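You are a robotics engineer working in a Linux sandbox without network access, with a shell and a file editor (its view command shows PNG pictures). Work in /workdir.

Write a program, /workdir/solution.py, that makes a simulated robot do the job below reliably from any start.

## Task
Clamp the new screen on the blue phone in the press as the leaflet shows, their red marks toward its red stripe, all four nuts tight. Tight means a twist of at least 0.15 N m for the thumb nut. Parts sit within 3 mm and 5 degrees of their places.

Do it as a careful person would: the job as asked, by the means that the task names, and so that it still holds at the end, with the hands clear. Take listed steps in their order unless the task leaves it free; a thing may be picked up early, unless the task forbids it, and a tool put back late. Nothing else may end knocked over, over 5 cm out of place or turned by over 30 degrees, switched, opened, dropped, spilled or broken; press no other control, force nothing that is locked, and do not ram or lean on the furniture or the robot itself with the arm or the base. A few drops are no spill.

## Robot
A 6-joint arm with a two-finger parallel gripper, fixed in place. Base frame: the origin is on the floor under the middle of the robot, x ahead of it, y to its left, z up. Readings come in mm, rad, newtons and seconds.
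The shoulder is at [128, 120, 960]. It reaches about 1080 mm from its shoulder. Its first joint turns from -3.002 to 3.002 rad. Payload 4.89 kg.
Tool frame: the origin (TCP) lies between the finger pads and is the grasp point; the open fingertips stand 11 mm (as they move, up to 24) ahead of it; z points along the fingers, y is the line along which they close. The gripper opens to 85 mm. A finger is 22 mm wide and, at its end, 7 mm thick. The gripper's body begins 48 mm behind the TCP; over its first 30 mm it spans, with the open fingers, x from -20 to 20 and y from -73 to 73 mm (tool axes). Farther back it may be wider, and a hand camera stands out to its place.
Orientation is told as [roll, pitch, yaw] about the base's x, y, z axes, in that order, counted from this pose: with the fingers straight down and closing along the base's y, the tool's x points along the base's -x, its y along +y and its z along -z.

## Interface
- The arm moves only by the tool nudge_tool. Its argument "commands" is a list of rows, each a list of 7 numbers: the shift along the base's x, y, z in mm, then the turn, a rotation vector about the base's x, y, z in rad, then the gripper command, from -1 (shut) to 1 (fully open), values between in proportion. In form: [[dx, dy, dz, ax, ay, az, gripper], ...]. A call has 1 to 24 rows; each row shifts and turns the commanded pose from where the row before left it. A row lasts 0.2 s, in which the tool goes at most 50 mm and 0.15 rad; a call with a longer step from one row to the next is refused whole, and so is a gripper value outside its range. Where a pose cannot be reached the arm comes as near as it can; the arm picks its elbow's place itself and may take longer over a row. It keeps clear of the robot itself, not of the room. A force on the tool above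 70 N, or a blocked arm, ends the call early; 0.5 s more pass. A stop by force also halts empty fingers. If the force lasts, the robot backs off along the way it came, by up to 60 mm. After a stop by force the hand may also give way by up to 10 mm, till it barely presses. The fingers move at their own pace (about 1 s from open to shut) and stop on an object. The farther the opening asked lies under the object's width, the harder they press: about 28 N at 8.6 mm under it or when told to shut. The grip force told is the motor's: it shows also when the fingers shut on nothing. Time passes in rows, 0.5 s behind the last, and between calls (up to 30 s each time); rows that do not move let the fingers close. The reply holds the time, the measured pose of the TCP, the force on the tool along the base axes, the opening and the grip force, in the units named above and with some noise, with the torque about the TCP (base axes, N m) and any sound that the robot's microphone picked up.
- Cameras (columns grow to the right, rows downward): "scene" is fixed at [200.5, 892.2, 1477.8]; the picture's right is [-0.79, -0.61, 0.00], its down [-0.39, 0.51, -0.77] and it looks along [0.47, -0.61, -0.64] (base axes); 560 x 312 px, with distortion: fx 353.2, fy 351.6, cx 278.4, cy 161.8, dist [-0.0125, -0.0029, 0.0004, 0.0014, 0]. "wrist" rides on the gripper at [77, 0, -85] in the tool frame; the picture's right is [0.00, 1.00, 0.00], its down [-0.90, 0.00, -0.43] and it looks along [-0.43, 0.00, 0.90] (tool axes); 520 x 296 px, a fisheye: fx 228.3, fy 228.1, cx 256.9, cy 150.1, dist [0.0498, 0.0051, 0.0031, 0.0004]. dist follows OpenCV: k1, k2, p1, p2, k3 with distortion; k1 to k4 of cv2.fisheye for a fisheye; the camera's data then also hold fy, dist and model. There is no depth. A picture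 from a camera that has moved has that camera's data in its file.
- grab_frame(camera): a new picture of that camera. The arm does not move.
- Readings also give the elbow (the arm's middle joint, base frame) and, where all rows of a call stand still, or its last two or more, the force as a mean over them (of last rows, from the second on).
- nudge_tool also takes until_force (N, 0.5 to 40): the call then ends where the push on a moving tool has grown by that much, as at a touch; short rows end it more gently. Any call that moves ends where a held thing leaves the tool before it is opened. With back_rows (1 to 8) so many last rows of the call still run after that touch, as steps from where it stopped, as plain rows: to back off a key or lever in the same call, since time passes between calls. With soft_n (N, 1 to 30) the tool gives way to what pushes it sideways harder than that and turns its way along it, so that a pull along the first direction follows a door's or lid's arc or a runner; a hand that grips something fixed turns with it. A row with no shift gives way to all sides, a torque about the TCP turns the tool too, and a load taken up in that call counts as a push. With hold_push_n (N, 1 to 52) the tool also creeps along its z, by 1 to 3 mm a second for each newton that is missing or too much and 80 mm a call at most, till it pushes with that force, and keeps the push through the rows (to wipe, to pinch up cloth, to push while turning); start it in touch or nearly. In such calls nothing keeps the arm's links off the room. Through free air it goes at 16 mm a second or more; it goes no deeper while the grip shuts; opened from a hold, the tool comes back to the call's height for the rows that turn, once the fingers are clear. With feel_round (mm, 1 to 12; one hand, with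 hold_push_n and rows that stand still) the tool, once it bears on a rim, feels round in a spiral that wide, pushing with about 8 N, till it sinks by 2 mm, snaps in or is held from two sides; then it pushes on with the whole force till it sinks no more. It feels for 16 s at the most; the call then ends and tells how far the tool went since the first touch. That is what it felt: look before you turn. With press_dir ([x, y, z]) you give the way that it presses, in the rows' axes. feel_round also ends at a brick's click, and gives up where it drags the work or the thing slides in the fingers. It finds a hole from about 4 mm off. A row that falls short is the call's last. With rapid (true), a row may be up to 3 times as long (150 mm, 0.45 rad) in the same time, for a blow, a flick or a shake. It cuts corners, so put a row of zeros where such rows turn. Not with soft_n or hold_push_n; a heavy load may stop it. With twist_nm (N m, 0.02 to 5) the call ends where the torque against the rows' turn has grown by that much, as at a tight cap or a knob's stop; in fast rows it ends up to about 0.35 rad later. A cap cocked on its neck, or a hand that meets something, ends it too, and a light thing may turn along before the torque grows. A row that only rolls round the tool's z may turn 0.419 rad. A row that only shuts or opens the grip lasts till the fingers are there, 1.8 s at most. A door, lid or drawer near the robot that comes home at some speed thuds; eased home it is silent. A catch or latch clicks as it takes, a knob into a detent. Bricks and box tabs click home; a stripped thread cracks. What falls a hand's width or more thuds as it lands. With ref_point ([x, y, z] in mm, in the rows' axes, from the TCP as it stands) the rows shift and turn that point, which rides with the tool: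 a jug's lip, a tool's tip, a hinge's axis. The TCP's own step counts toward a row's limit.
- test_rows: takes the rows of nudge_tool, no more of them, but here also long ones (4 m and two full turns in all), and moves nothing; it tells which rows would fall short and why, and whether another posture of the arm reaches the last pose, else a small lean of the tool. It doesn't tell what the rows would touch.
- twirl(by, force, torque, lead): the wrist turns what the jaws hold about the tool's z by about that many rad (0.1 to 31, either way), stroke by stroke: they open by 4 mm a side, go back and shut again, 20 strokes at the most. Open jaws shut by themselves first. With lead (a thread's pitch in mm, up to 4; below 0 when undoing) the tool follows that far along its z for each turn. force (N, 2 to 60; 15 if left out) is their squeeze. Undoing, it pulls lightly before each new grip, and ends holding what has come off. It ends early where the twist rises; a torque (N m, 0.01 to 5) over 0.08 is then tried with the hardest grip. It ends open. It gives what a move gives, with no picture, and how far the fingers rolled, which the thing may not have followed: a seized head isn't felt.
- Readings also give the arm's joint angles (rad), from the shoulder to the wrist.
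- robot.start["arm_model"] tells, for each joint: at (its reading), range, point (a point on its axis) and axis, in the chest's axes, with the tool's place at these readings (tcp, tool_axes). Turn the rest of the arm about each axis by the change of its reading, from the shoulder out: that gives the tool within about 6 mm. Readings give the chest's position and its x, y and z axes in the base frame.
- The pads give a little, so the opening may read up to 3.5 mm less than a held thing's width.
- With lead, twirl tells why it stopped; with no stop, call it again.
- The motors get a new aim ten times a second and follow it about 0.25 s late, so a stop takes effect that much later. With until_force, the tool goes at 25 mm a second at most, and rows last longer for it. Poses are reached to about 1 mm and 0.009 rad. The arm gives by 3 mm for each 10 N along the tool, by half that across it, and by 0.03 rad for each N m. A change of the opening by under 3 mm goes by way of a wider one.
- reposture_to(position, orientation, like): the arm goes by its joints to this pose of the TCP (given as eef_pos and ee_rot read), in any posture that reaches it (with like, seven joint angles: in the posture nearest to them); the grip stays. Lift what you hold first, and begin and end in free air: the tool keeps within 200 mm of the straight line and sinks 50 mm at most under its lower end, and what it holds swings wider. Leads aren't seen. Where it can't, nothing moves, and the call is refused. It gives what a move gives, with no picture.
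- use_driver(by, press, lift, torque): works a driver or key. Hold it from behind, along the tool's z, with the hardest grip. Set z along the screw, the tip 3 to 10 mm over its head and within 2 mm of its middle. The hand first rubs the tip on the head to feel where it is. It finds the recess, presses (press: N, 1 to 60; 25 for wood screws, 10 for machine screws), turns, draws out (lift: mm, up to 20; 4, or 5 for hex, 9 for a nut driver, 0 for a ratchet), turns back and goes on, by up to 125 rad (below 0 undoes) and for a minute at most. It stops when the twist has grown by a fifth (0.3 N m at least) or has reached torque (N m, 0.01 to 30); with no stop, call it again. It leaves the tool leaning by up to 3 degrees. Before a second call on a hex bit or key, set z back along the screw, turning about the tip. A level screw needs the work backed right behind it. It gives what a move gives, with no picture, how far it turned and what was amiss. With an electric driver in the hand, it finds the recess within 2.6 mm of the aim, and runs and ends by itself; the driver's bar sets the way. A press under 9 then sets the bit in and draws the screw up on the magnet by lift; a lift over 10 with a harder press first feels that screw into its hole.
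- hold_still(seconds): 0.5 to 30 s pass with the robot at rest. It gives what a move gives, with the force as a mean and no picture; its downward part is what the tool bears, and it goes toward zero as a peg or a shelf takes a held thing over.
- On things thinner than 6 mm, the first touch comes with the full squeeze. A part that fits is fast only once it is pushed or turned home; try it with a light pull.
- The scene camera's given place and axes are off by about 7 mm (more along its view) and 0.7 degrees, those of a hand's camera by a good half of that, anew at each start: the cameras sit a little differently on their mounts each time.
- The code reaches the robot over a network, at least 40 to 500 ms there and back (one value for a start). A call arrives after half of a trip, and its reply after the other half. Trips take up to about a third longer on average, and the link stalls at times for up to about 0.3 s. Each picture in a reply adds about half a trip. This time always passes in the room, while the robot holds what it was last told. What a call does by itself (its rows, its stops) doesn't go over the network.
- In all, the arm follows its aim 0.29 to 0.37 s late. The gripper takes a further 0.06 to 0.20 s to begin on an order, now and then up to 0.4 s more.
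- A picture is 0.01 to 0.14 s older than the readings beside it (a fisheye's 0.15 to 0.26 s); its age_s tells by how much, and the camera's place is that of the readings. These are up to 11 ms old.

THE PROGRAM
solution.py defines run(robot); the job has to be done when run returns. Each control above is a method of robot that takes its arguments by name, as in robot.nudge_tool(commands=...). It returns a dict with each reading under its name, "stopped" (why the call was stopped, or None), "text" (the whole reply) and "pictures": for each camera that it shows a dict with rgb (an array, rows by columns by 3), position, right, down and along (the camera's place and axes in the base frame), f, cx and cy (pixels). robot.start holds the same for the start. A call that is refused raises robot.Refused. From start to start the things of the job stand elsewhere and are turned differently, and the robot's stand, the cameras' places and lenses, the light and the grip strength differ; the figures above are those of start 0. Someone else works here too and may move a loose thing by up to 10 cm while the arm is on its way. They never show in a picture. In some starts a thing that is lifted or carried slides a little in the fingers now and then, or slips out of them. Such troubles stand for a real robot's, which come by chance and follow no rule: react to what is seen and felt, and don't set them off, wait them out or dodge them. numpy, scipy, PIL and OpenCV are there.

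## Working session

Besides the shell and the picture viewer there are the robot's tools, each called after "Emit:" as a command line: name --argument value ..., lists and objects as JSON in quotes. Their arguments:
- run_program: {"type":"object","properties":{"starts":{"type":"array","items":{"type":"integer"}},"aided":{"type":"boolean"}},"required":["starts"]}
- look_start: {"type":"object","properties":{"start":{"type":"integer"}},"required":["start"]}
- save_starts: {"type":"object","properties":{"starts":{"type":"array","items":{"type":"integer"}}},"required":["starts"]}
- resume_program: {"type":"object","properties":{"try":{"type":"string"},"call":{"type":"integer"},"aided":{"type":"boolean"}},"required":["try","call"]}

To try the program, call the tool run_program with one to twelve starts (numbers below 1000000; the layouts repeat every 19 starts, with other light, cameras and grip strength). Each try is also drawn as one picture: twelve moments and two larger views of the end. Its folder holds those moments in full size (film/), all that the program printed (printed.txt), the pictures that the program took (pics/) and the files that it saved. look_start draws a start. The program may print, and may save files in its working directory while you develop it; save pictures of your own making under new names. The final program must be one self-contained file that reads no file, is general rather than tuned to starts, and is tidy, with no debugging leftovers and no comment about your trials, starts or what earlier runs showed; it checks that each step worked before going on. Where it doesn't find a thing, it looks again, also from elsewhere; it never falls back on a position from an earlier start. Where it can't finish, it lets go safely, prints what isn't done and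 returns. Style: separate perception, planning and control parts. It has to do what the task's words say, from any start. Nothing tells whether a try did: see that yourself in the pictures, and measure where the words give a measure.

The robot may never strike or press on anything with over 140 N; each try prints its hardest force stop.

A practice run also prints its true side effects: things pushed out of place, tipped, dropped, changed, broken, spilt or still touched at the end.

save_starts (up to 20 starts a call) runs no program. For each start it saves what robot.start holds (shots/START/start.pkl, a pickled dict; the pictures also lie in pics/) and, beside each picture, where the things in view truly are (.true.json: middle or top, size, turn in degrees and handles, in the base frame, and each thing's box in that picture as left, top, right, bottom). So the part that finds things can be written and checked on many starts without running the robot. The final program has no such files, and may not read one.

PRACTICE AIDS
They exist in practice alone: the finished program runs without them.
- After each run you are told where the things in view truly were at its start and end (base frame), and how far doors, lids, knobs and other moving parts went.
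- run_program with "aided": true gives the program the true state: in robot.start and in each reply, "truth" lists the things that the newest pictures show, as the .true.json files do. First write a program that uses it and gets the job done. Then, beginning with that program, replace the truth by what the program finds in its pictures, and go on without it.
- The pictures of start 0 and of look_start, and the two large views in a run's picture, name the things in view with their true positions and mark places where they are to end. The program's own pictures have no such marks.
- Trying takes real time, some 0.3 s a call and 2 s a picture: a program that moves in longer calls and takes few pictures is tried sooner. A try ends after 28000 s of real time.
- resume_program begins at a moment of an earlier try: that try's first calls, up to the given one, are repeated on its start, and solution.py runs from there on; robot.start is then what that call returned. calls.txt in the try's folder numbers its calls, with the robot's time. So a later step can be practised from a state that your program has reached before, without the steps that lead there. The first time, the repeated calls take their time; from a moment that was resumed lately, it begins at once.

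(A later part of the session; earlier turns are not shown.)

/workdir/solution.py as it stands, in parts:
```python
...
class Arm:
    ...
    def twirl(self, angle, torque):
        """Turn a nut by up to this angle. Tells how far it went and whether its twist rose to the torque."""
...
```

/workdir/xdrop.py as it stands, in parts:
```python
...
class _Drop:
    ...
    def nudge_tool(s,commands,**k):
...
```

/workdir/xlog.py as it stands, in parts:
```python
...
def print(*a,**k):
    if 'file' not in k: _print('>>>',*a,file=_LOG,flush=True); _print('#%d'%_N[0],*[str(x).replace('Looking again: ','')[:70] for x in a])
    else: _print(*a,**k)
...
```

View /workdir/v/screens_022.png

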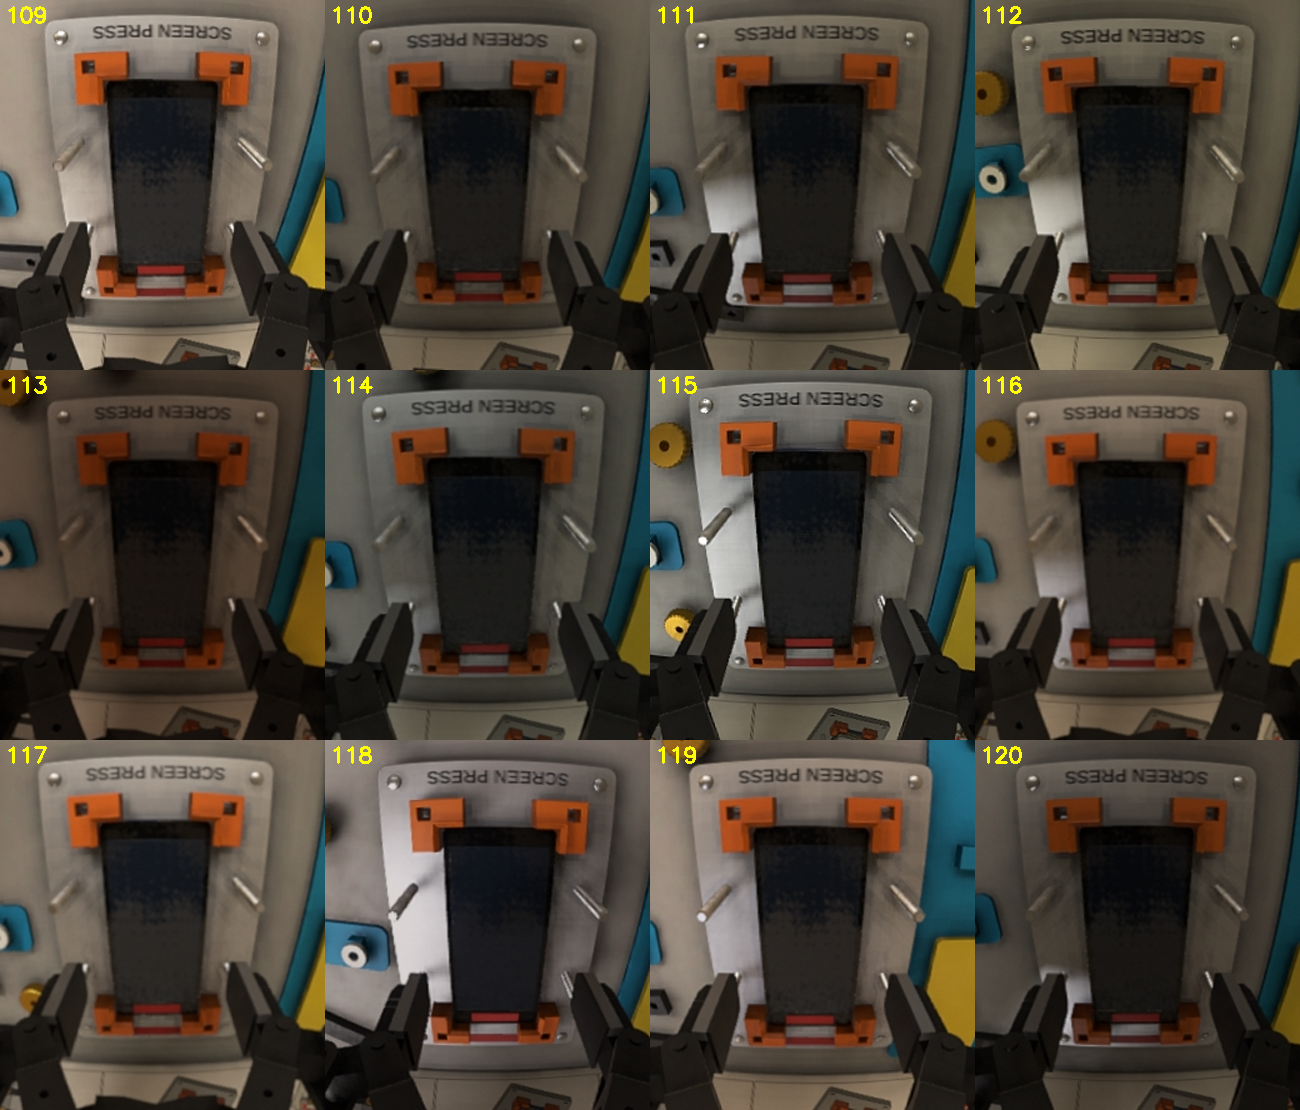

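Emit:
run_program --starts '[121,122,123,124,125,126,127,128,129,130,131,132]' --aided false

```text
start 121: the program ran to its end; ended at 1975 s after 907 calls; force stops 0; side effects: none; picture: runs/023_start121/film.png
truly, at the start (base frame, mm): blue phone middle [574.0, 419.0, 756.0], turned -84.0 degrees; new screen middle [565.0, 511.0, 753.0], turned -84.0 degrees; yellow rubber pad middle [728.0, 434.0, 754.0], turned -84.0 degrees; pressure plate middle [719.0, 526.0, 756.0], turned -84.0 degrees; clamp bar middle [726.0, 88.0, 744.0], turned -86.0 degrees; clamp bar middle [782.0, 135.0, 744.0], turned -91.0 degrees; corner stop middle [815.0, 38.0, 749.0], turned 133.0 degrees; nylon washer middle [673.0, 196.0, 754.0], turned -90.0 degrees; corner stop middle [725.0, 211.0, 749.0], turned -34.0 degrees; nylon washer middle [673.0, 150.0, 754.0], turned -90.0 degrees; corner stop middle [534.0, 66.0, 749.0], turned 20.0 degrees; nylon washer middle [673.0, 104.0, 754.0], turned -90.0 degrees; corner stop middle [576.0, 115.0, 749.0], turned -87.0 degrees; nylon washer middle [673.0, 58.0, 754.0], turned -90.0 degrees; thumb nut middle [626.0, 177.0, 748.0], turned -91.0 degrees; thumb nut middle [583.0, 71.0, 748.0], turned 86.0 degrees
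truly, at the end (base frame, mm): new screen middle [668.0, 306.0, 761.0], turned -90.0 degrees; yellow rubber pad middle [667.0, 304.0, 764.0], turned -90.0 degrees; pressure plate middle [667.0, 305.0, 771.0], turned -90.0 degrees; clamp bar middle [638.0, 305.0, 779.0], turned 89.0 degrees; clamp bar middle [698.0, 305.0, 779.0], turned -90.0 degrees; corner stop middle [735.0, 274.0, 761.0], turned 90.0 degrees; corner stop middle [601.0, 336.0, 761.0], turned -91.0 degrees; corner stop middle [601.0, 274.0, 761.0], turned 0.0 degrees; corner stop middle [735.0, 336.0, 761.0], turned -180.0 degrees; thumb nut middle [698.0, 353.0, 796.0], turned -117.0 degrees; thumb nut middle [638.0, 257.0, 796.0], turned 67.0 degrees; thumb nut middle [638.0, 353.0, 796.0], turned -56.0 degrees; thumb nut middle [698.0, 257.0, 796.0], turned -141.0 degrees; press parts mat middle [646.0, 473.0, 746.0], turned -84.0 degrees; washer mat middle [673.0, 127.0, 746.0], turned -90.0 degrees; screen press leaflet middle [882.0, 305.0, 885.0], turned -90.0 degrees
Looking again: the corner stop isn't in the fingers
Looking again: a stray corner stop has been set down
Looking again: the pressure plate doesn't show clearly in its seat
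Looking again: the clamp bar isn't in the fingers
The screen is clamped and all four nuts are tight.

start 122: the program ran to its end; ended at 1605 s after 728 calls; force stops 0; side effects: none; picture: runs/023_start122/film.png
truly, at the start (base frame, mm): blue phone middle [735.0, 444.0, 756.0], turned -90.0 degrees; new screen middle [735.0, 536.0, 753.0], turned -90.0 degrees; yellow rubber pad middle [889.0, 444.0, 754.0], turned -90.0 degrees; pressure plate middle [889.0, 536.0, 756.0], turned -90.0 degrees; clamp bar middle [887.0, 136.0, 744.0], turned -96.0 degrees; clamp bar middle [932.0, 156.0, 744.0], turned -88.0 degrees; corner stop middle [729.0, 219.0, 749.0], turned 98.0 degrees; nylon washer middle [827.0, 216.0, 754.0], turned -100.0 degrees; corner stop middle [681.0, 30.0, 749.0], turned -164.0 degrees; nylon washer middle [818.0, 171.0, 754.0], turned -100.0 degrees; corner stop middle [680.0, 230.0, 749.0], turned 63.0 degrees; nylon washer middle [810.0, 126.0, 754.0], turned -100.0 degrees; corner stop middle [712.0, 105.0, 749.0], turned -47.0 degrees; nylon washer middle [802.0, 80.0, 754.0], turned -100.0 degrees; thumb nut middle [931.0, 358.0, 748.0], turned -165.0 degrees; thumb nut middle [681.0, 328.0, 748.0], turned -59.0 degrees
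truly, at the end (base frame, mm): blue phone middle [818.0, 305.0, 755.0], turned -90.0 degrees; yellow rubber pad middle [817.0, 306.0, 764.0], turned -90.0 degrees; pressure plate middle [817.0, 305.0, 771.0], turned -90.0 degrees; clamp bar middle [788.0, 305.0, 779.0], turned 90.0 degrees; clamp bar middle [849.0, 305.0, 779.0], turned -90.0 degrees; corner stop middle [884.0, 336.0, 761.0], turned 179.0 degrees; corner stop middle [751.0, 336.0, 761.0], turned -90.0 degrees; corner stop middle [884.0, 275.0, 761.0], turned 90.0 degrees; corner stop middle [751.0, 274.0, 761.0], turned 1.0 degrees; thumb nut middle [788.0, 353.0, 796.0], turned -171.0 degrees; thumb nut middle [848.0, 257.0, 796.0], turned -72.0 degrees; thumb nut middle [788.0, 257.0, 796.0], turned -176.0 degrees; thumb nut middle [848.0, 353.0, 796.0], turned 176.0 degrees; press parts mat middle [812.0, 490.0, 746.0], turned -90.0 degrees; washer mat middle [814.0, 148.0, 746.0], turned -100.0 degrees; screen press leaflet middle [1032.0, 305.0, 885.0], turned -90.0 degrees
The screen is clamped and all four nuts are tight.

start 123: the program ran to its end; ended at 1632 s after 743 calls; force stops 0; side effects: none; picture: runs/023_start123/film.png
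truly, at the start (base frame, mm): blue phone middle [659.0, 542.0, 756.0], turned -97.0 degrees; new screen middle [670.0, 634.0, 753.0], turned -97.0 degrees; yellow rubber pad middle [812.0, 524.0, 754.0], turned -97.0 degrees; pressure plate middle [823.0, 615.0, 756.0], turned -97.0 degrees; clamp bar middle [834.0, 257.0, 744.0], turned -86.0 degrees; clamp bar middle [882.0, 244.0, 744.0], turned -89.0 degrees; corner stop middle [693.0, 258.0, 749.0], turned 5.0 degrees; nylon washer middle [759.0, 272.0, 754.0], turned -83.0 degrees; corner stop middle [597.0, 198.0, 749.0], turned -69.0 degrees; nylon washer middle [765.0, 226.0, 754.0], turned -83.0 degrees; corner stop middle [854.0, 141.0, 749.0], turned 165.0 degrees; nylon washer middle [770.0, 181.0, 754.0], turned -83.0 degrees; corner stop middle [633.0, 252.0, 749.0], turned -149.0 degrees; nylon washer middle [775.0, 135.0, 754.0], turned -83.0 degrees; thumb nut middle [679.0, 120.0, 748.0], turned -116.0 degrees; thumb nut middle [677.0, 319.0, 748.0], turned 63.0 degrees
truly, at the end (base frame, mm): blue phone middle [768.0, 406.0, 755.0], turned -90.0 degrees; new screen middle [769.0, 405.0, 761.0], turned -89.0 degrees; yellow rubber pad middle [767.0, 406.0, 764.0], turned -90.0 degrees; pressure plate middle [767.0, 406.0, 771.0], turned -90.0 degrees; clamp bar middle [738.0, 406.0, 779.0], turned -90.0 degrees; clamp bar middle [798.0, 406.0, 779.0], turned -90.0 degrees; corner stop middle [701.0, 374.0, 761.0], turned 0.0 degrees; corner stop middle [701.0, 436.0, 762.0], turned -90.0 degrees; corner stop middle [835.0, 436.0, 762.0], turned 179.0 degrees; corner stop middle [835.0, 375.0, 761.0], turned 88.0 degrees; thumb nut middle [738.0, 357.0, 796.0], turned -140.0 degrees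; thumb nut middle [738.0, 453.0, 796.0], turned -52.0 degrees; thumb nut middle [798.0, 357.0, 796.0], turned -82.0 degrees; thumb nut middle [798.0, 453.0, 796.0], turned 105.0 degrees; press parts mat middle [741.0, 579.0, 746.0], turned -97.0 degrees; washer mat middle [767.0, 203.0, 746.0], turned -83.0 degrees
Looking again: the clamp bar isn't in the fingers
The screen is clamped and all four nuts are tight.

start 124: the program ran to its end; ended at 1780 s after 800 calls; force stops 0; side effects: none; picture: runs/023_start124/film.png
truly, at the start (base frame, mm): blue phone middle [611.0, 451.0, 756.0], turned -91.0 degrees; new screen middle [612.0, 543.0, 753.0], turned -91.0 degrees; yellow rubber pad middle [765.0, 449.0, 754.0], turned -91.0 degrees; pressure plate middle [766.0, 541.0, 756.0], turned -91.0 degrees; clamp bar middle [779.0, 83.0, 744.0], turned -81.0 degrees; clamp bar middle [833.0, 128.0, 744.0], turned -83.0 degrees; corner stop middle [646.0, 179.0, 749.0], turned 155.0 degrees; nylon washer middle [709.0, 201.0, 754.0], turned -84.0 degrees; corner stop middle [579.0, 91.0, 749.0], turned -110.0 degrees; nylon washer middle [714.0, 155.0, 754.0], turned -84.0 degrees; corner stop middle [652.0, 49.0, 749.0], turned -94.0 degrees; nylon washer middle [719.0, 109.0, 754.0], turned -84.0 degrees; corner stop middle [776.0, 226.0, 749.0], turned 20.0 degrees; nylon washer middle [724.0, 63.0, 754.0], turned -84.0 degrees; thumb nut middle [582.0, 329.0, 748.0], turned -30.0 degrees; thumb nut middle [641.0, 102.0, 748.0], turned 37.0 degrees
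truly, at the end (base frame, mm): blue phone middle [718.0, 305.0, 755.0], turned -90.0 degrees; new screen middle [717.0, 305.0, 761.0], turned -90.0 degrees; yellow rubber pad middle [719.0, 305.0, 764.0], turned -90.0 degrees; pressure plate middle [717.0, 305.0, 771.0], turned -90.0 degrees; clamp bar middle [688.0, 305.0, 779.0], turned -90.0 degrees; clamp bar middle [748.0, 304.0, 779.0], turned -90.0 degrees; corner stop middle [785.0, 335.0, 761.0], turned -179.0 degrees; corner stop middle [651.0, 335.0, 762.0], turned -92.0 degrees; corner stop middle [651.0, 274.0, 762.0], turned 1.0 degrees; corner stop middle [785.0, 274.0, 761.0], turned 89.0 degrees; thumb nut middle [688.0, 257.0, 796.0], turned -60.0 degrees; thumb nut middle [748.0, 257.0, 796.0], turned 4.0 degrees; thumb nut middle [748.0, 353.0, 796.0], turned -81.0 degrees; thumb nut middle [688.0, 353.0, 796.0], turned 98.0 degrees; press parts mat middle [688.0, 496.0, 746.0], turned -91.0 degrees; washer mat middle [716.0, 132.0, 746.0], turned -84.0 degrees
Looking again: the blue phone isn't in the fingers
Looking again: a stray blue phone has been set down
The screen is clamped and all four nuts are tight.

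start 125: the program ran to its end; ended at 1467 s after 674 calls; force stops 0; side effects: none; picture: runs/023_start125/film.png
truly, at the start (base frame, mm): blue phone middle [658.0, 454.0, 756.0], turned -89.0 degrees; new screen middle [656.0, 546.0, 753.0], turned -89.0 degrees; yellow rubber pad middle [812.0, 457.0, 754.0], turned -89.0 degrees; pressure plate middle [810.0, 549.0, 756.0], turned -89.0 degrees; clamp bar middle [827.0, 79.0, 744.0], turned -98.0 degrees; clamp bar middle [880.0, 125.0, 744.0], turned -94.0 degrees; corner stop middle [646.0, 257.0, 749.0], turned 28.0 degrees; nylon washer middle [767.0, 185.0, 754.0], turned -88.0 degrees; corner stop middle [687.0, 84.0, 749.0], turned -171.0 degrees; nylon washer middle [768.0, 139.0, 754.0], turned -88.0 degrees; corner stop middle [676.0, 139.0, 749.0], turned -120.0 degrees; nylon washer middle [769.0, 93.0, 754.0], turned -88.0 degrees; corner stop middle [620.0, 105.0, 749.0], turned 143.0 degrees; nylon washer middle [771.0, 47.0, 754.0], turned -88.0 degrees; thumb nut middle [829.0, 192.0, 748.0], turned -103.0 degrees; thumb nut middle [626.0, 347.0, 748.0], turned -121.0 degrees
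truly, at the end (base frame, mm): blue phone middle [768.0, 306.0, 755.0], turned -90.0 degrees; yellow rubber pad middle [767.0, 305.0, 764.0], turned -90.0 degrees; pressure plate middle [768.0, 306.0, 771.0], turned -90.0 degrees; clamp bar middle [738.0, 305.0, 779.0], turned 90.0 degrees; clamp bar middle [798.0, 305.0, 779.0], turned 90.0 degrees; corner stop middle [701.0, 275.0, 761.0], turned 0.0 degrees; corner stop middle [835.0, 336.0, 762.0], turned 179.0 degrees; corner stop middle [701.0, 336.0, 761.0], turned -89.0 degrees; corner stop middle [835.0, 274.0, 761.0], turned 90.0 degrees; thumb nut middle [738.0, 353.0, 796.0], turned -113.0 degrees; thumb nut middle [798.0, 353.0, 796.0], turned -137.0 degrees; thumb nut middle [738.0, 257.0, 796.0], turned -23.0 degrees; thumb nut middle [798.0, 257.0, 796.0], turned -73.0 degrees; press parts mat middle [734.0, 501.0, 746.0], turned -89.0 degrees; washer mat middle [769.0, 116.0, 746.0], turned -88.0 degrees; screen press leaflet middle [982.0, 305.0, 885.0], turned -90.0 degrees
The screen is clamped and all four nuts are tight.

start 126: the program ran to its end; ended at 1455 s after 671 calls; force stops 0; side effects: none; picture: runs/023_start126/film.png
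truly, at the start (base frame, mm): blue phone middle [625.0, 436.0, 756.0], turned -88.0 degrees; new screen middle [622.0, 528.0, 753.0], turned -88.0 degrees; yellow rubber pad middle [779.0, 440.0, 754.0], turned -88.0 degrees; pressure plate middle [776.0, 532.0, 756.0], turned -88.0 degrees; clamp bar middle [777.0, 128.0, 744.0], turned -90.0 degrees; clamp bar middle [876.0, 40.0, 744.0], turned 173.0 degrees; corner stop middle [627.0, 164.0, 749.0], turned -70.0 degrees; nylon washer middle [714.0, 197.0, 754.0], turned -90.0 degrees; corner stop middle [560.0, 301.0, 749.0], turned 86.0 degrees; nylon washer middle [714.0, 151.0, 754.0], turned -90.0 degrees; corner stop middle [589.0, 230.0, 749.0], turned 20.0 degrees; nylon washer middle [715.0, 105.0, 754.0], turned -90.0 degrees; corner stop middle [560.0, 137.0, 749.0], turned 121.0 degrees; nylon washer middle [715.0, 59.0, 754.0], turned -90.0 degrees; thumb nut middle [654.0, 81.0, 748.0], turned -60.0 degrees; thumb nut middle [833.0, 341.0, 748.0], turned -59.0 degrees
truly, at the end (base frame, mm): blue phone middle [719.0, 305.0, 755.0], turned -90.0 degrees; pressure plate middle [717.0, 306.0, 771.0], turned -90.0 degrees; clamp bar middle [687.0, 305.0, 779.0], turned -90.0 degrees; clamp bar middle [747.0, 305.0, 779.0], turned 90.0 degrees; corner stop middle [651.0, 336.0, 761.0], turned -90.0 degrees; corner stop middle [785.0, 274.0, 761.0], turned 89.0 degrees; corner stop middle [651.0, 274.0, 761.0], turned 0.0 degrees; corner stop middle [785.0, 336.0, 761.0], turned -180.0 degrees; thumb nut middle [688.0, 257.0, 796.0], turned -84.0 degrees; thumb nut middle [688.0, 353.0, 796.0], turned -82.0 degrees; thumb nut middle [748.0, 257.0, 796.0], turned -95.0 degrees; thumb nut middle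 [748.0, 353.0, 796.0], turned 152.0 degrees; press parts mat middle [701.0, 484.0, 746.0], turned -88.0 degrees; washer mat middle [714.0, 128.0, 746.0], turned -90.0 degrees; screen press leaflet middle [932.0, 305.0, 885.0], turned -90.0 degrees; fresh battery middle [743.0, 650.0, 754.0], turned -90.0 degrees
The screen is clamped and all four nuts are tight.

start 127: the program ran to its end; ended at 2483 s after 901 calls; force stops 0; side effects: none; picture: runs/023_start127/film.png
truly, at the start (base frame, mm): blue phone middle [662.0, 428.0, 756.0], turned -86.0 degrees; new screen middle [656.0, 520.0, 753.0], turned -86.0 degrees; yellow rubber pad middle [816.0, 438.0, 754.0], turned -86.0 degrees; pressure plate middle [809.0, 530.0, 756.0], turned -86.0 degrees; clamp bar middle [828.0, 152.0, 744.0], turned -87.0 degrees; clamp bar middle [884.0, 151.0, 744.0], turned -88.0 degrees; corner stop middle [696.0, 197.0, 749.0], turned -103.0 degrees; nylon washer middle [776.0, 203.0, 754.0], turned -89.0 degrees; corner stop middle [713.0, 114.0, 749.0], turned -90.0 degrees; nylon washer middle [777.0, 157.0, 754.0], turned -89.0 degrees; corner stop middle [649.0, 271.0, 749.0], turned -22.0 degrees; nylon washer middle [778.0, 111.0, 754.0], turned -89.0 degrees; corner stop middle [653.0, 97.0, 749.0], turned 12.0 degrees; nylon washer middle [778.0, 65.0, 754.0], turned -89.0 degrees; thumb nut middle [612.0, 197.0, 748.0], turned -107.0 degrees; thumb nut middle [944.0, 57.0, 748.0], turned 168.0 degrees
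truly, at the end (base frame, mm): blue phone middle [768.0, 306.0, 755.0], turned -90.0 degrees; new screen middle [767.0, 305.0, 761.0], turned -90.0 degrees; yellow rubber pad middle [767.0, 305.0, 764.0], turned -90.0 degrees; pressure plate middle [767.0, 306.0, 771.0], turned -90.0 degrees; clamp bar middle [738.0, 305.0, 779.0], turned -91.0 degrees; clamp bar middle [797.0, 305.0, 779.0], turned -90.0 degrees; corner stop middle [834.0, 336.0, 761.0], turned 177.0 degrees; corner stop middle [701.0, 336.0, 762.0], turned -91.0 degrees; corner stop middle [701.0, 275.0, 761.0], turned 1.0 degrees; corner stop middle [834.0, 275.0, 761.0], turned 90.0 degrees; thumb nut middle [738.0, 257.0, 796.0], turned -131.0 degrees; thumb nut middle [738.0, 353.0, 796.0], turned 123.0 degrees; thumb nut middle [798.0, 353.0, 796.0], turned -84.0 degrees; thumb nut middle [798.0, 257.0, 796.0], turned 45.0 degrees; press parts mat middle [736.0, 479.0, 746.0], turned -86.0 degrees; washer mat middle [777.0, 134.0, 746.0], turned -89.0 degrees
Looking again: the clamp bar isn't in the fingers
Stopped: the thumb nuts don't get tight
Not done: 4 x thumb nut to tighten

start 128: the program ran to its end; ended at 1425 s after 639 calls; force stops 0; side effects: none; picture: runs/023_start128/film.png
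truly, at the start (base frame, mm): blue phone middle [713.0, 452.0, 756.0], turned -96.0 degrees; new screen middle [722.0, 544.0, 753.0], turned -96.0 degrees; yellow rubber pad middle [866.0, 436.0, 754.0], turned -96.0 degrees; pressure plate middle [876.0, 528.0, 756.0], turned -96.0 degrees; clamp bar middle [884.0, 156.0, 744.0], turned -90.0 degrees; clamp bar middle [934.0, 181.0, 744.0], turned -92.0 degrees; corner stop middle [737.0, 221.0, 749.0], turned -22.0 degrees; nylon washer middle [828.0, 180.0, 754.0], turned -88.0 degrees; corner stop middle [691.0, 152.0, 749.0], turned -109.0 degrees; nylon washer middle [829.0, 134.0, 754.0], turned -88.0 degrees; corner stop middle [930.0, 294.0, 749.0], turned 147.0 degrees; nylon washer middle [831.0, 88.0, 754.0], turned -88.0 degrees; corner stop middle [665.0, 293.0, 749.0], turned 147.0 degrees; nylon washer middle [832.0, 42.0, 754.0], turned -88.0 degrees; thumb nut middle [925.0, 14.0, 748.0], turned -150.0 degrees; thumb nut middle [668.0, 237.0, 748.0], turned 101.0 degrees
truly, at the end (base frame, mm): blue phone middle [819.0, 305.0, 755.0], turned -90.0 degrees; new screen middle [817.0, 305.0, 761.0], turned -90.0 degrees; yellow rubber pad middle [817.0, 305.0, 764.0], turned -90.0 degrees; pressure plate middle [817.0, 305.0, 771.0], turned -90.0 degrees; clamp bar middle [789.0, 305.0, 779.0], turned -90.0 degrees; clamp bar middle [848.0, 305.0, 779.0], turned 90.0 degrees; corner stop middle [751.0, 336.0, 761.0], turned -91.0 degrees; corner stop middle [751.0, 274.0, 762.0], turned 1.0 degrees; corner stop middle [885.0, 335.0, 761.0], turned -177.0 degrees; corner stop middle [885.0, 274.0, 761.0], turned 90.0 degrees; thumb nut middle [788.0, 257.0, 796.0], turned -164.0 degrees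; thumb nut middle [788.0, 353.0, 796.0], turned 81.0 degrees; thumb nut middle [848.0, 257.0, 796.0], turned -106.0 degrees; thumb nut middle [848.0, 353.0, 796.0], turned 113.0 degrees; press parts mat middle [794.0, 490.0, 746.0], turned -96.0 degrees; washer mat middle [830.0, 111.0, 746.0], turned -88.0 degrees
The screen is clamped and all four nuts are tight.

start 129: the program ran to its end; ended at 1499 s after 694 calls; force stops 0; side effects: none; picture: runs/023_start129/film.png
truly, at the start (base frame, mm): blue phone middle [554.0, 557.0, 756.0], turned -92.0 degrees; new screen middle [557.0, 649.0, 753.0], turned -92.0 degrees; yellow rubber pad middle [708.0, 553.0, 754.0], turned -92.0 degrees; pressure plate middle [711.0, 645.0, 756.0], turned -92.0 degrees; clamp bar middle [738.0, 231.0, 744.0], turned -94.0 degrees; clamp bar middle [782.0, 235.0, 744.0], turned -91.0 degrees; corner stop middle [520.0, 247.0, 749.0], turned -118.0 degrees; nylon washer middle [677.0, 286.0, 754.0], turned -93.0 degrees; corner stop middle [614.0, 308.0, 749.0], turned 17.0 degrees; nylon washer middle [675.0, 240.0, 754.0], turned -93.0 degrees; corner stop middle [843.0, 142.0, 749.0], turned 162.0 degrees; nylon washer middle [672.0, 195.0, 754.0], turned -93.0 degrees; corner stop middle [519.0, 362.0, 749.0], turned 163.0 degrees; nylon washer middle [670.0, 149.0, 754.0], turned -93.0 degrees; thumb nut middle [767.0, 114.0, 748.0], turned 64.0 degrees; thumb nut middle [553.0, 184.0, 748.0], turned -32.0 degrees
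truly, at the end (base frame, mm): blue phone middle [669.0, 405.0, 755.0], turned -90.0 degrees; yellow rubber pad middle [668.0, 405.0, 764.0], turned -90.0 degrees; pressure plate middle [667.0, 405.0, 771.0], turned -90.0 degrees; clamp bar middle [638.0, 405.0, 779.0], turned 90.0 degrees; clamp bar middle [698.0, 405.0, 779.0], turned 90.0 degrees; corner stop middle [601.0, 436.0, 761.0], turned -90.0 degrees; corner stop middle [735.0, 374.0, 761.0], turned 90.0 degrees; corner stop middle [601.0, 374.0, 761.0], turned 0.0 degrees; corner stop middle [735.0, 436.0, 761.0], turned -179.0 degrees; thumb nut middle [638.0, 453.0, 796.0], turned 43.0 degrees; thumb nut middle [638.0, 357.0, 796.0], turned -45.0 degrees; thumb nut middle [698.0, 357.0, 796.0], turned -90.0 degrees; thumb nut middle [698.0, 453.0, 796.0], turned 52.0 degrees; press parts mat middle [632.0, 601.0, 746.0], turned -92.0 degrees; washer mat middle [673.0, 217.0, 746.0], turned -93.0 degrees; screen press leaflet middle [882.0, 405.0, 885.0], turned -90.0 degrees
Looking again: the pressure plate doesn't show clearly in its seat
The screen is clamped and all four nuts are tight.

start 130: the program ran to its end; ended at 1674 s after 678 calls; force stops 0; side effects: none; picture: runs/023_start130/film.png
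truly, at the start (base frame, mm): blue phone middle [675.0, 491.0, 756.0], turned -90.0 degrees; new screen middle [676.0, 583.0, 753.0], turned -90.0 degrees; yellow rubber pad middle [829.0, 491.0, 754.0], turned -90.0 degrees; pressure plate middle [830.0, 583.0, 756.0], turned -90.0 degrees; clamp bar middle [828.0, 191.0, 744.0], turned -85.0 degrees; clamp bar middle [878.0, 243.0, 744.0], turned -96.0 degrees; corner stop middle [694.0, 76.0, 749.0], turned 26.0 degrees; nylon washer middle [772.0, 249.0, 754.0], turned -88.0 degrees; corner stop middle [715.0, 227.0, 749.0], turned 88.0 degrees; nylon washer middle [774.0, 203.0, 754.0], turned -88.0 degrees; corner stop middle [668.0, 125.0, 749.0], turned -76.0 degrees; nylon washer middle [776.0, 157.0, 754.0], turned -88.0 degrees; corner stop middle [642.0, 61.0, 749.0], turned 83.0 degrees; nylon washer middle [778.0, 111.0, 754.0], turned -88.0 degrees; thumb nut middle [594.0, 65.0, 748.0], turned -31.0 degrees; thumb nut middle [613.0, 169.0, 748.0], turned 5.0 degrees
truly, at the end (base frame, mm): blue phone middle [767.0, 354.0, 755.0], turned -90.0 degrees; new screen middle [767.0, 354.0, 761.0], turned -90.0 degrees; yellow rubber pad middle [767.0, 355.0, 764.0], turned -90.0 degrees; pressure plate middle [768.0, 354.0, 771.0], turned -90.0 degrees; clamp bar middle [738.0, 355.0, 779.0], turned 90.0 degrees; clamp bar middle [798.0, 355.0, 779.0], turned -90.0 degrees; corner stop middle [701.0, 324.0, 762.0], turned 0.0 degrees; corner stop middle [835.0, 385.0, 761.0], turned -180.0 degrees; corner stop middle [701.0, 386.0, 761.0], turned -91.0 degrees; corner stop middle [834.0, 324.0, 761.0], turned 92.0 degrees; thumb nut middle [738.0, 307.0, 796.0], turned -53.0 degrees; thumb nut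 middle [798.0, 403.0, 796.0], turned 8.0 degrees; thumb nut middle [798.0, 307.0, 795.0], turned -153.0 degrees; thumb nut middle [738.0, 403.0, 796.0], turned 73.0 degrees; press parts mat middle [752.0, 537.0, 746.0], turned -90.0 degrees; washer mat middle [775.0, 180.0, 746.0], turned -88.0 degrees
Looking again: the corner stop isn't where it was
The screen is clamped and all four nuts are tight.

start 131: the program ran to its end; ended at 2073 s after 914 calls; force stops 0; side effects: none; picture: runs/023_start131/film.png
truly, at the start (base frame, mm): blue phone middle [659.0, 400.0, 756.0], turned -88.0 degrees; new screen middle [656.0, 492.0, 753.0], turned -88.0 degrees; yellow rubber pad middle [813.0, 405.0, 754.0], turned -88.0 degrees; pressure plate middle [810.0, 497.0, 756.0], turned -88.0 degrees; clamp bar middle [830.0, 69.0, 744.0], turned -85.0 degrees; clamp bar middle [875.0, 85.0, 744.0], turned -90.0 degrees; corner stop middle [652.0, 193.0, 749.0], turned -154.0 degrees; nylon washer middle [756.0, 168.0, 754.0], turned -86.0 degrees; corner stop middle [621.0, 310.0, 749.0], turned -146.0 degrees; nylon washer middle [760.0, 122.0, 754.0], turned -86.0 degrees; corner stop middle [977.0, -9.0, 749.0], turned -17.0 degrees; nylon washer middle [763.0, 76.0, 754.0], turned -86.0 degrees; corner stop middle [654.0, 143.0, 749.0], turned -178.0 degrees; nylon washer middle [766.0, 30.0, 754.0], turned -86.0 degrees; thumb nut middle [704.0, 171.0, 748.0], turned -55.0 degrees; thumb nut middle [664.0, 86.0, 748.0], turned 124.0 degrees
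truly, at the end (base frame, mm): blue phone middle [768.0, 255.0, 755.0], turned -90.0 degrees; yellow rubber pad middle [768.0, 255.0, 764.0], turned -90.0 degrees; pressure plate middle [768.0, 255.0, 771.0], turned -90.0 degrees; clamp bar middle [738.0, 256.0, 779.0], turned -90.0 degrees; clamp bar middle [798.0, 256.0, 779.0], turned 90.0 degrees; corner stop middle [835.0, 286.0, 761.0], turned 180.0 degrees; corner stop middle [701.0, 224.0, 761.0], turned 0.0 degrees; corner stop middle [701.0, 286.0, 761.0], turned -91.0 degrees; corner stop middle [834.0, 224.0, 761.0], turned 91.0 degrees; thumb nut middle [798.0, 303.0, 796.0], turned -148.0 degrees; thumb nut middle [798.0, 207.0, 796.0], turned 121.0 degrees; thumb nut middle [738.0, 303.0, 796.0], turned 86.0 degrees; thumb nut middle [738.0, 207.0, 796.0], turned -22.0 degrees; press parts mat middle [734.0, 448.0, 746.0], turned -88.0 degrees; washer mat middle [762.0, 99.0, 746.0], turned -86.0 degrees; screen press leaflet middle [979.0, 254.0, 885.0], turned -91.0 degrees
Looking again: the washer isn't in the fingers
Looking again: a stray washer has been set down
Looking again: the washer isn't in the fingers
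Looking again: no thumb nut can be taken
The screen is clamped and all four nuts are tight.

start 132: the program ran to its end; ended at 1535 s after 623 calls; force stops 0; side effects: none; picture: runs/023_start132/film.png
truly, at the start (base frame, mm): blue phone middle [711.0, 485.0, 756.0], turned -93.0 degrees; new screen middle [715.0, 577.0, 753.0], turned -93.0 degrees; yellow rubber pad middle [865.0, 478.0, 754.0], turned -93.0 degrees; pressure plate middle [869.0, 570.0, 756.0], turned -93.0 degrees; clamp bar middle [895.0, 207.0, 744.0], turned -91.0 degrees; clamp bar middle [932.0, 185.0, 744.0], turned -91.0 degrees; corner stop middle [689.0, 152.0, 749.0], turned -148.0 degrees; nylon washer middle [810.0, 245.0, 754.0], turned -84.0 degrees; corner stop middle [956.0, 84.0, 749.0], turned -160.0 degrees; nylon washer middle [814.0, 199.0, 754.0], turned -84.0 degrees; corner stop middle [669.0, 378.0, 749.0], turned 100.0 degrees; corner stop middle [648.0, 204.0, 749.0], turned 66.0 degrees; nylon washer middle [823.0, 108.0, 754.0], turned -84.0 degrees; thumb nut middle [688.0, 328.0, 748.0], turned -4.0 degrees; thumb nut middle [669.0, 78.0, 748.0], turned -150.0 degrees; thumb nut middle [705.0, 267.0, 748.0], turned 144.0 degrees
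truly, at the end (base frame, mm): blue phone middle [818.0, 356.0, 755.0], turned -90.0 degrees; yellow rubber pad middle [818.0, 356.0, 764.0], turned -90.0 degrees; pressure plate middle [819.0, 356.0, 771.0], turned -90.0 degrees; clamp bar middle [789.0, 355.0, 779.0], turned 90.0 degrees; clamp bar middle [849.0, 354.0, 779.0], turned 90.0 degrees; corner stop middle [752.0, 386.0, 761.0], turned -87.0 degrees; corner stop middle [885.0, 386.0, 762.0], turned -180.0 degrees; corner stop middle [885.0, 325.0, 762.0], turned 88.0 degrees; corner stop middle [751.0, 325.0, 761.0], turned 1.0 degrees; thumb nut middle [788.0, 403.0, 796.0], turned -27.0 degrees; thumb nut middle [848.0, 403.0, 795.0], turned 171.0 degrees; thumb nut middle [848.0, 307.0, 796.0], turned 81.0 degrees; thumb nut middle [788.0, 307.0, 796.0], turned 41.0 degrees; press parts mat middle [790.0, 528.0, 746.0], turned -93.0 degrees; washer mat middle [816.0, 176.0, 746.0], turned -84.0 degrees; screen press leaflet middle [1028.0, 356.0, 885.0], turned -90.0 degrees
The screen is clamped and all four nuts are tight.
```

```bash
cd /workdir && for n in 127 126; do echo $n; awk '{ if ($4=="twirl") printf "%s:%.0f ", $1, $2-p; p=$2 } END {print ""}' runs/023_start$n/calls.txt; done; cat xlog.py; grep -h -i twirl runs/020_start85/printed.txt | cut -c1-330 | tail -30
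```

```text
127
518:64 519:28 544:64 545:28 569:64 570:28 616:64 617:28 628:19 636:20 643:20 651:20 659:28 666:23 673:26 680:41 687:28 694:12 701:30 709:23 717:42 724:30 732:13 739:30 747:40 757:31 764:14 771:12 778:48 785:33 794:32 802:12 809:30 816:32 823:32 831:12 838:30 847:28 855:32 864:23 872:22 880:42 889:33 898:33 
126
475:67 476:29 503:65 504:29 529:64 530:29 558:65 559:29 573:20 581:20 591:20 600:20 610:27 618:27 626:26 634:25 641:13 650:12 658:13 668:12 


# ---- development logging ----
import time as _time
np.set_printoptions(suppress=True,linewidth=200,precision=2)
_LOG=open('log.txt','w')
_N=[0,0]; _T0=_time.time(); _CAP=[6000]
def L(*a): print(*a,file=_LOG,flush=True)
def _e(p): return np.degrees(Rotation.from_matrix(p[:3,:3]).as_euler('xyz'))
def _show(t): return '%s %s rpy %s sup %.2f/%.2f seen %.2f'%(t.kind.name,place_of(t.pose),_e(t.pose),t.support,t.least_support,t.share_seen)
class _Spy:
    def __init__(s,r): s.r=r; s.start=r.start; s.Refused=r.Refused
    def __getattr__(s,n):
        f=getattr(s.r,n)
        def g(**k):
            l=f(**k); _N[0]+=1
            if l.get('t',0)>7000 or _time.time()-_T0>_CAP[0]: raise SystemExit('time cap')
            if n=='grab_frame': L('   #%d pic %s'%(_N[0],k['camera'])); return l
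            if n=='hold_still': return l
            o={a:b for a,b in k.items() if a!='commands'}
            L('   #%d %s%s'%(_N[0],n[:5],len(k.get('commands',''))),o or '','t',l['t'],l['eef_pos'],np.degrees(l['ee_rot']),'F',l.get('mean force',l['ft_force']),l['ft_torque'],'gap',l['finger_gap'],l['finger_force'],('STOP '+l['stopped'][:130]) if l['stopped'] else '',
              {a:b for a,b in l.items() if not a.startswith('stopped') and a not in ('t','eef_pos','ee_rot','ft_force','mean force','ft_torque','finger_gap','finger_force','text','joint angles','elbow','chest position','chest axes','pictures','truth',"joints allow a turn about the tool's z of")} or '')
            return l
        return g
def _wrap(obj,name,before=None,after=None):
    f=obj[name] if isinstance(obj,dict) else getattr(obj,name)
    def g(*a,**k):
        if before: before(*a,**k)
        r=f(*a,**k)
        if after: after(r,*a,**k)
        return r
    if isinstance(obj,dict): obj[name]=g
    else: setattr(obj,name,g)
_G=globals(); _T={}
def _stock(r,sc,views):
    _T['sc']=sc
    L('STOCK press',place_of(sc.press),_e(sc.press),'leaflet',place_of(sc.leaflet),_e(sc.leaflet))
    for t in sc.things: L('  ',_show(t),'SEATED' if t.seat else '')
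_wrap(Scene,'find_laid_out',after=_stock)
_wrap(Scene,'weigh_suspects',after=lambda r,sc,su,s:su and L('WEIGHED',len(su),len(sc.suspects),_show(sc.things[-1])))
_wrap(Scene,'fallen',after=lambda r,sc,s,v,p,m,c:sc.lacks(s) and L('FALLEN',m,' | '.join(_show(t)[:-10]+'r'*t.resting for t in r[:3])))
_wrap(Planner,'dragging',after=lambda r,p,t:L('DRAG',r and (place_of(r[0]),_e(r[0]),place_of(r[1])-place_of(r[0]))))
_wrap(_G,'calibrate',after=lambda r,v,l:L('MOUNT',repr(r.round(5).tolist()),[_show(t) for t in l]))
_wrap(_G,'track',after=lambda r,t,v:L('VERIFY' if t.seat else 'TRACK',*((_show(r),'moved',place_of(r.pose)-place_of(t.pose),'%.1f'%np.degrees(wrap(yaw_of(r.pose)-yaw_of(t.pose)))) if r else ('FAILED',_show(t)))))
_wrap(_G,'find_in_hand',after=lambda r,k,v,ih:L('INHAND',_show(r),'d',place_of(r.pose)-place_of(ih),_e(r.pose@inverse(ih))))
_wrap(Planner,'next_move',after=lambda r,p,s:L('PLAN',r and (_show(r[0]),'grasp',place_of(r[1].hand),_e(r[0].pose@r[1].hand),'w',r[1].width,'cost %.0f'%r[1].cost,'seat',r[2] and place_of(r[2].pose))))
_wrap(Planner,'putting_aside',after=lambda r,*a:L('ASIDE',r is not None and (place_of(r),_e(r),'left %.0f'%np.degrees(tilt_of(r@a[1].pose)))))
_wrap(Arm,'settle',before=lambda a,t,**k:L('SETTLE',place_of(t),_e(t)))
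_wrap(Job,'insert',after=lambda r,j,s:L('INSERT',r,s.kind.name,j.held and 'miss %s %s'%(place_of(inverse(j.scene.press@s.pose)@j.arm.pose@j.held.pose),_e(inverse(j.scene.press@s.pose)@j.arm.pose@j.held.pose))))
_print=print
def print(*a,**k):
    if 'file' not in k: _print('>>>',*a,file=_LOG,flush=True); _print('#%d'%_N[0],*[str(x).replace('Looking again: ','')[:70] for x in a])
    else: _print(*a,**k)
_run=run
def run(robot):
    t=_time.process_time()
    try: _run(_Spy(robot))
    except SystemExit as e: print(e)
    L('CPU',_time.process_time()-t)
```

```bash
cd /workdir && grep -h "twirl0" runs/020_start85/log.txt | cut -c1-420 | tail -22; echo; grep -h "twirl0" runs/0*/log.txt | grep -o "STOP [^{]*" | sed 's/[0-9.]\+/N/g' | sort | uniq -c | sort -rn
cat > xtw.py <<'E'


def run(robot):
    r = robot.start
    print({k: v for k, v in r.items() if k in ('t', 'eef_pos', 'ee_rot', 'finger_gap', 'finger_force')})
    for by, torque in ((5, 0.25), (5, 0.25), (5, 0.16), (5, 0.18), (5, 0.2), (5, 0.22), (5, 0.24), (5, 0.3)):
        r = robot.twirl(by=by, torque=torque, lead=1.0)
        print(torque, r['text'].replace('\n', ' | ')[:900])
    for i in range(2):
        r = robot.nudge_tool(commands=[[0, 0, 0, 0, 0, 0, -1]] * 4)
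        print('shut', r['finger_gap'], r['finger_force'], r['ft_torque'], r['ft_force'])
        for k in range(8):
            r = robot.nudge_tool(commands=[[0, 0, 0, 0, 0, -0.03, -1]] * 2)
            print('  turn', r['ee_rot'][2], r['finger_gap'], r['finger_force'], r['ft_torque'], r['ft_force'])
        r = robot.nudge_tool(commands=[[0, 0, 0, 0, 0, 0, -0.2]] * 2)
E
cp xtw.py solution.py; sed -n 890,902p runs/023_start127/calls.txt
```

```text
   #434 twirl0 {'by': 24.0, 'torque': 0.07, 'lead': np.float64(1.0)} t 658.5 [797.1, 357.0, 819.9] [   2.12    1.78 -138.43] F [-0.11, -0.16, -0.07] [-0.01, 0.02, 0.02] gap 39.8 0.1  {'fingers rolled': 18.151, 'strokes': 7}
   #435 twirl0 {'by': 5.849, 'torque': 0.07, 'lead': np.float64(1.0)} t 688.0 [796.9, 357.2, 819.0] [   2.52    0.52 -113.22] F [0.05, -0.28, -0.02] [-0.02, 0.02, 0.01] gap 38.4 0.1  {'fingers rolled': 5.847, 'strokes': 3}
   #468 twirl0 {'by': 24.0, 'torque': 0.07, 'lead': np.float64(1.0)} t 798.9 [737.5, 356.7, 819.9] [   0.63    0.57 -129.32] F [0.04, -0.21, 0.19] [0.03, -0.02, 0.03] gap 39.2 0.1  {'fingers rolled': 17.977, 'strokes': 7}
   #469 twirl0 {'by': 6.023, 'torque': 0.07, 'lead': np.float64(1.0)} t 828.7 [738.0, 357.3, 818.9] [   0.8     0.29 -114.31] F [-0.02, 0.04, 0.01] [0.01, 0.0, -0.01] gap 39.2 0.0  {'fingers rolled': 6.021, 'strokes': 3}
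   #494 twirl0 {'by': 24.0, 'torque': 0.07, 'lead': np.float64(1.0)} t 931.9 [797.6, 452.8, 816.7] [   0.57    0.8  -129.72] F [-0.05, -0.07, -0.06] [-0.06, 0.01, -0.01] gap 39.5 0.1  {'fingers rolled': 17.977, 'strokes': 7}
   #495 twirl0 {'by': 6.023, 'torque': 0.07, 'lead': np.float64(1.0)} t 961.2 [798.5, 453.2, 815.5] [   0.69    0.52 -114.71] F [-0.45, -0.16, 0.08] [-0.01, 0.02, 0.04] gap 38.4 0.1  {'fingers rolled': 6.021, 'strokes': 3}
   #525 twirl0 {'by': 24.0, 'torque': 0.07, 'lead': np.float64(1.0)} t 1070.3 [737.6, 452.8, 819.1] [   0.63   -0.4  -124.33] F [0.01, 0.19, 0.09] [0.01, 0.03, -0.03] gap 38.3 0.1  {'fingers rolled': 17.628, 'strokes': 7}
   #526 twirl0 {'by': 6.372, 'torque': 0.07, 'lead': np.float64(1.0)} t 1109.4 [737.8, 453.3, 818.4] [-0.97  0.17 50.65] F [0.02, 0.16, -0.05] [0.0, 0.02, 0.04] gap 38.3 0.1  {'fingers rolled': 6.37, 'strokes': 4}
   #538 twirl0 {'by': 5.0, 'torque': 0.25, 'lead': np.float64(1.0)} t 1144.4 [798.0, 453.1, 815.6] [   0.29    0.23 -106.11] F [0.14, -0.02, 0.04] [-0.01, -0.07, 0.0] gap 38.4 0.0  {'fingers rolled': 4.992, 'strokes': 3}
   #548 twirl0 {'by': 5.0, 'torque': 0.25, 'lead': np.float64(1.0)} t 1178.7 [738.3, 357.3, 816.0] [  -0.11    0.23 -106.28] F [0.18, 0.05, -0.02] [-0.01, -0.06, 0.0] gap 38.8 0.1  {'fingers rolled': 4.992, 'strokes': 3}
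   #558 twirl0 {'by': 5.0, 'torque': 0.25, 'lead': np.float64(1.0)} t 1213.0 [797.9, 357.4, 816.1] [   0.11   -0.06 -105.42] F [0.08, -0.05, 0.12] [0.01, 0.03, 0.02] gap 38.6 0.0  {'fingers rolled': 4.992, 'strokes': 3}
   #566 twirl0 {'by': 5.0, 'torque': 0.25, 'lead': np.float64(1.0)} t 1245.6 [737.9, 453.2, 816.9] [   0.23    0.23 -105.88] F [-0.01, 0.24, 0.1] [0.01, 0.01, -0.03] gap 38.7 0.0  {'fingers rolled': 4.992, 'strokes': 3}
   #573 twirl0 {'by': 5.0, 'torque': 0.25, 'lead': np.float64(1.0)} t 1284.6 [797.7, 453.2, 817.7] [-0.23 -0.11 22.17] F [0.06, -0.18, 0.19] [0.01, -0.03, -0.01] gap 39.7 0.1 STOP the twist at the wrist rose to the torque asked for {'fingers rolled': 2.269, 'strokes': 4}
   #582 twirl0 {'by': 5.0, 'torque': 0.25, 'lead': np.float64(1.0)} t 1322.9 [738.1, 356.9, 816.4] [ 0.29  0.   29.11] F [0.03, 0.11, -0.03] [-0.04, 0.02, 0.0] gap 38.1 0.1 STOP the twist at the wrist rose to the torque asked for {'fingers rolled': 2.286, 'strokes': 4}
   #589 twirl0 {'by': 5.0, 'torque': 0.25, 'lead': np.float64(1.0)} t 1358.4 [797.5, 356.7, 816.8] [-0.11 -0.23 25.1 ] F [0.15, 0.09, 0.06] [0.03, -0.01, 0.02] gap 39.7 0.1 STOP the twist at the wrist rose to the torque asked for {'fingers rolled': 2.286, 'strokes': 4}
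   #597 twirl0 {'by': 5.0, 'torque': 0.25, 'lead': np.float64(1.0)} t 1394.3 [738.2, 453.1, 816.5] [-0.17  0.   33.52] F [0.04, 0.05, -0.04] [-0.01, 0.0, 0.02] gap 38.0 0.1 STOP the twist at the wrist rose to the torque asked for {'fingers rolled': 2.286, 'strokes': 4}
   #607 twirl0 {'by': 5.0, 'torque': 0.25, 'lead': np.float64(1.0)} t 1419.5 [796.8, 453.3, 816.6] [  0.29   0.23 -23.72] F [0.09, 0.0, -0.08] [0.04, -0.02, -0.01] gap 39.6 0.1 STOP the twist at the wrist rose to the torque asked for {'fingers rolled': 0.14, 'strokes': 2}
   #615 twirl0 {'by': 5.0, 'torque': 0.25, 'lead': np.float64(1.0)} t 1441.6 [737.6, 357.1, 817.4] [ 0.    0.06 -5.1 ] F [-0.06, 0.32, -0.03] [-0.02, 0.03, -0.01] gap 38.5 0.1 STOP the twist at the wrist rose to the torque asked for {'fingers rolled': 0.0, 'strokes': 2}
   #623 twirl0 {'by': 5.0, 'torque': 0.25, 'lead': np.float64(1.0)} t 1463.9 [797.0, 357.1, 817.2] [  0.11  -0.17 -10.6 ] F [-0.13, -0.16, 0.18] [0.01, 0.04, 0.03] gap 39.7 0.1 STOP the twist at the wrist rose to the torque asked for {'fingers rolled': 0.122, 'strokes': 2}
   #631 twirl0 {'by': 5.0, 'torque': 0.25, 'lead': np.float64(1.0)} t 1485.7 [737.5, 453.0, 816.4] [ 0.    0.23 -4.58] F [0.11, 0.13, -0.01] [0.03, -0.02, 0.03] gap 38.6 0.1 STOP the twist at the wrist rose to the torque asked for {'fingers rolled': 0.0, 'strokes': 2}

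    269 STOP the twist at the wrist rose to the torque asked for 
      1 STOP the grip shut on nothing 
      1 STOP it turns too hard, or the strokes slip, at about N N m 
890 2434.8 s nudge_tool
891 2438.7 s nudge_tool
892 2439.6 s nudge_tool
893 2441.1 s nudge_tool
894 2441.9 s nudge_tool
895 2442.8 s nudge_tool
896 2443.8 s nudge_tool
897 2445.2 s nudge_tool
898 2478.0 s twirl
899 2479.7 s nudge_tool
900 2480.5 s nudge_tool
901 2482.6 s nudge_tool
```

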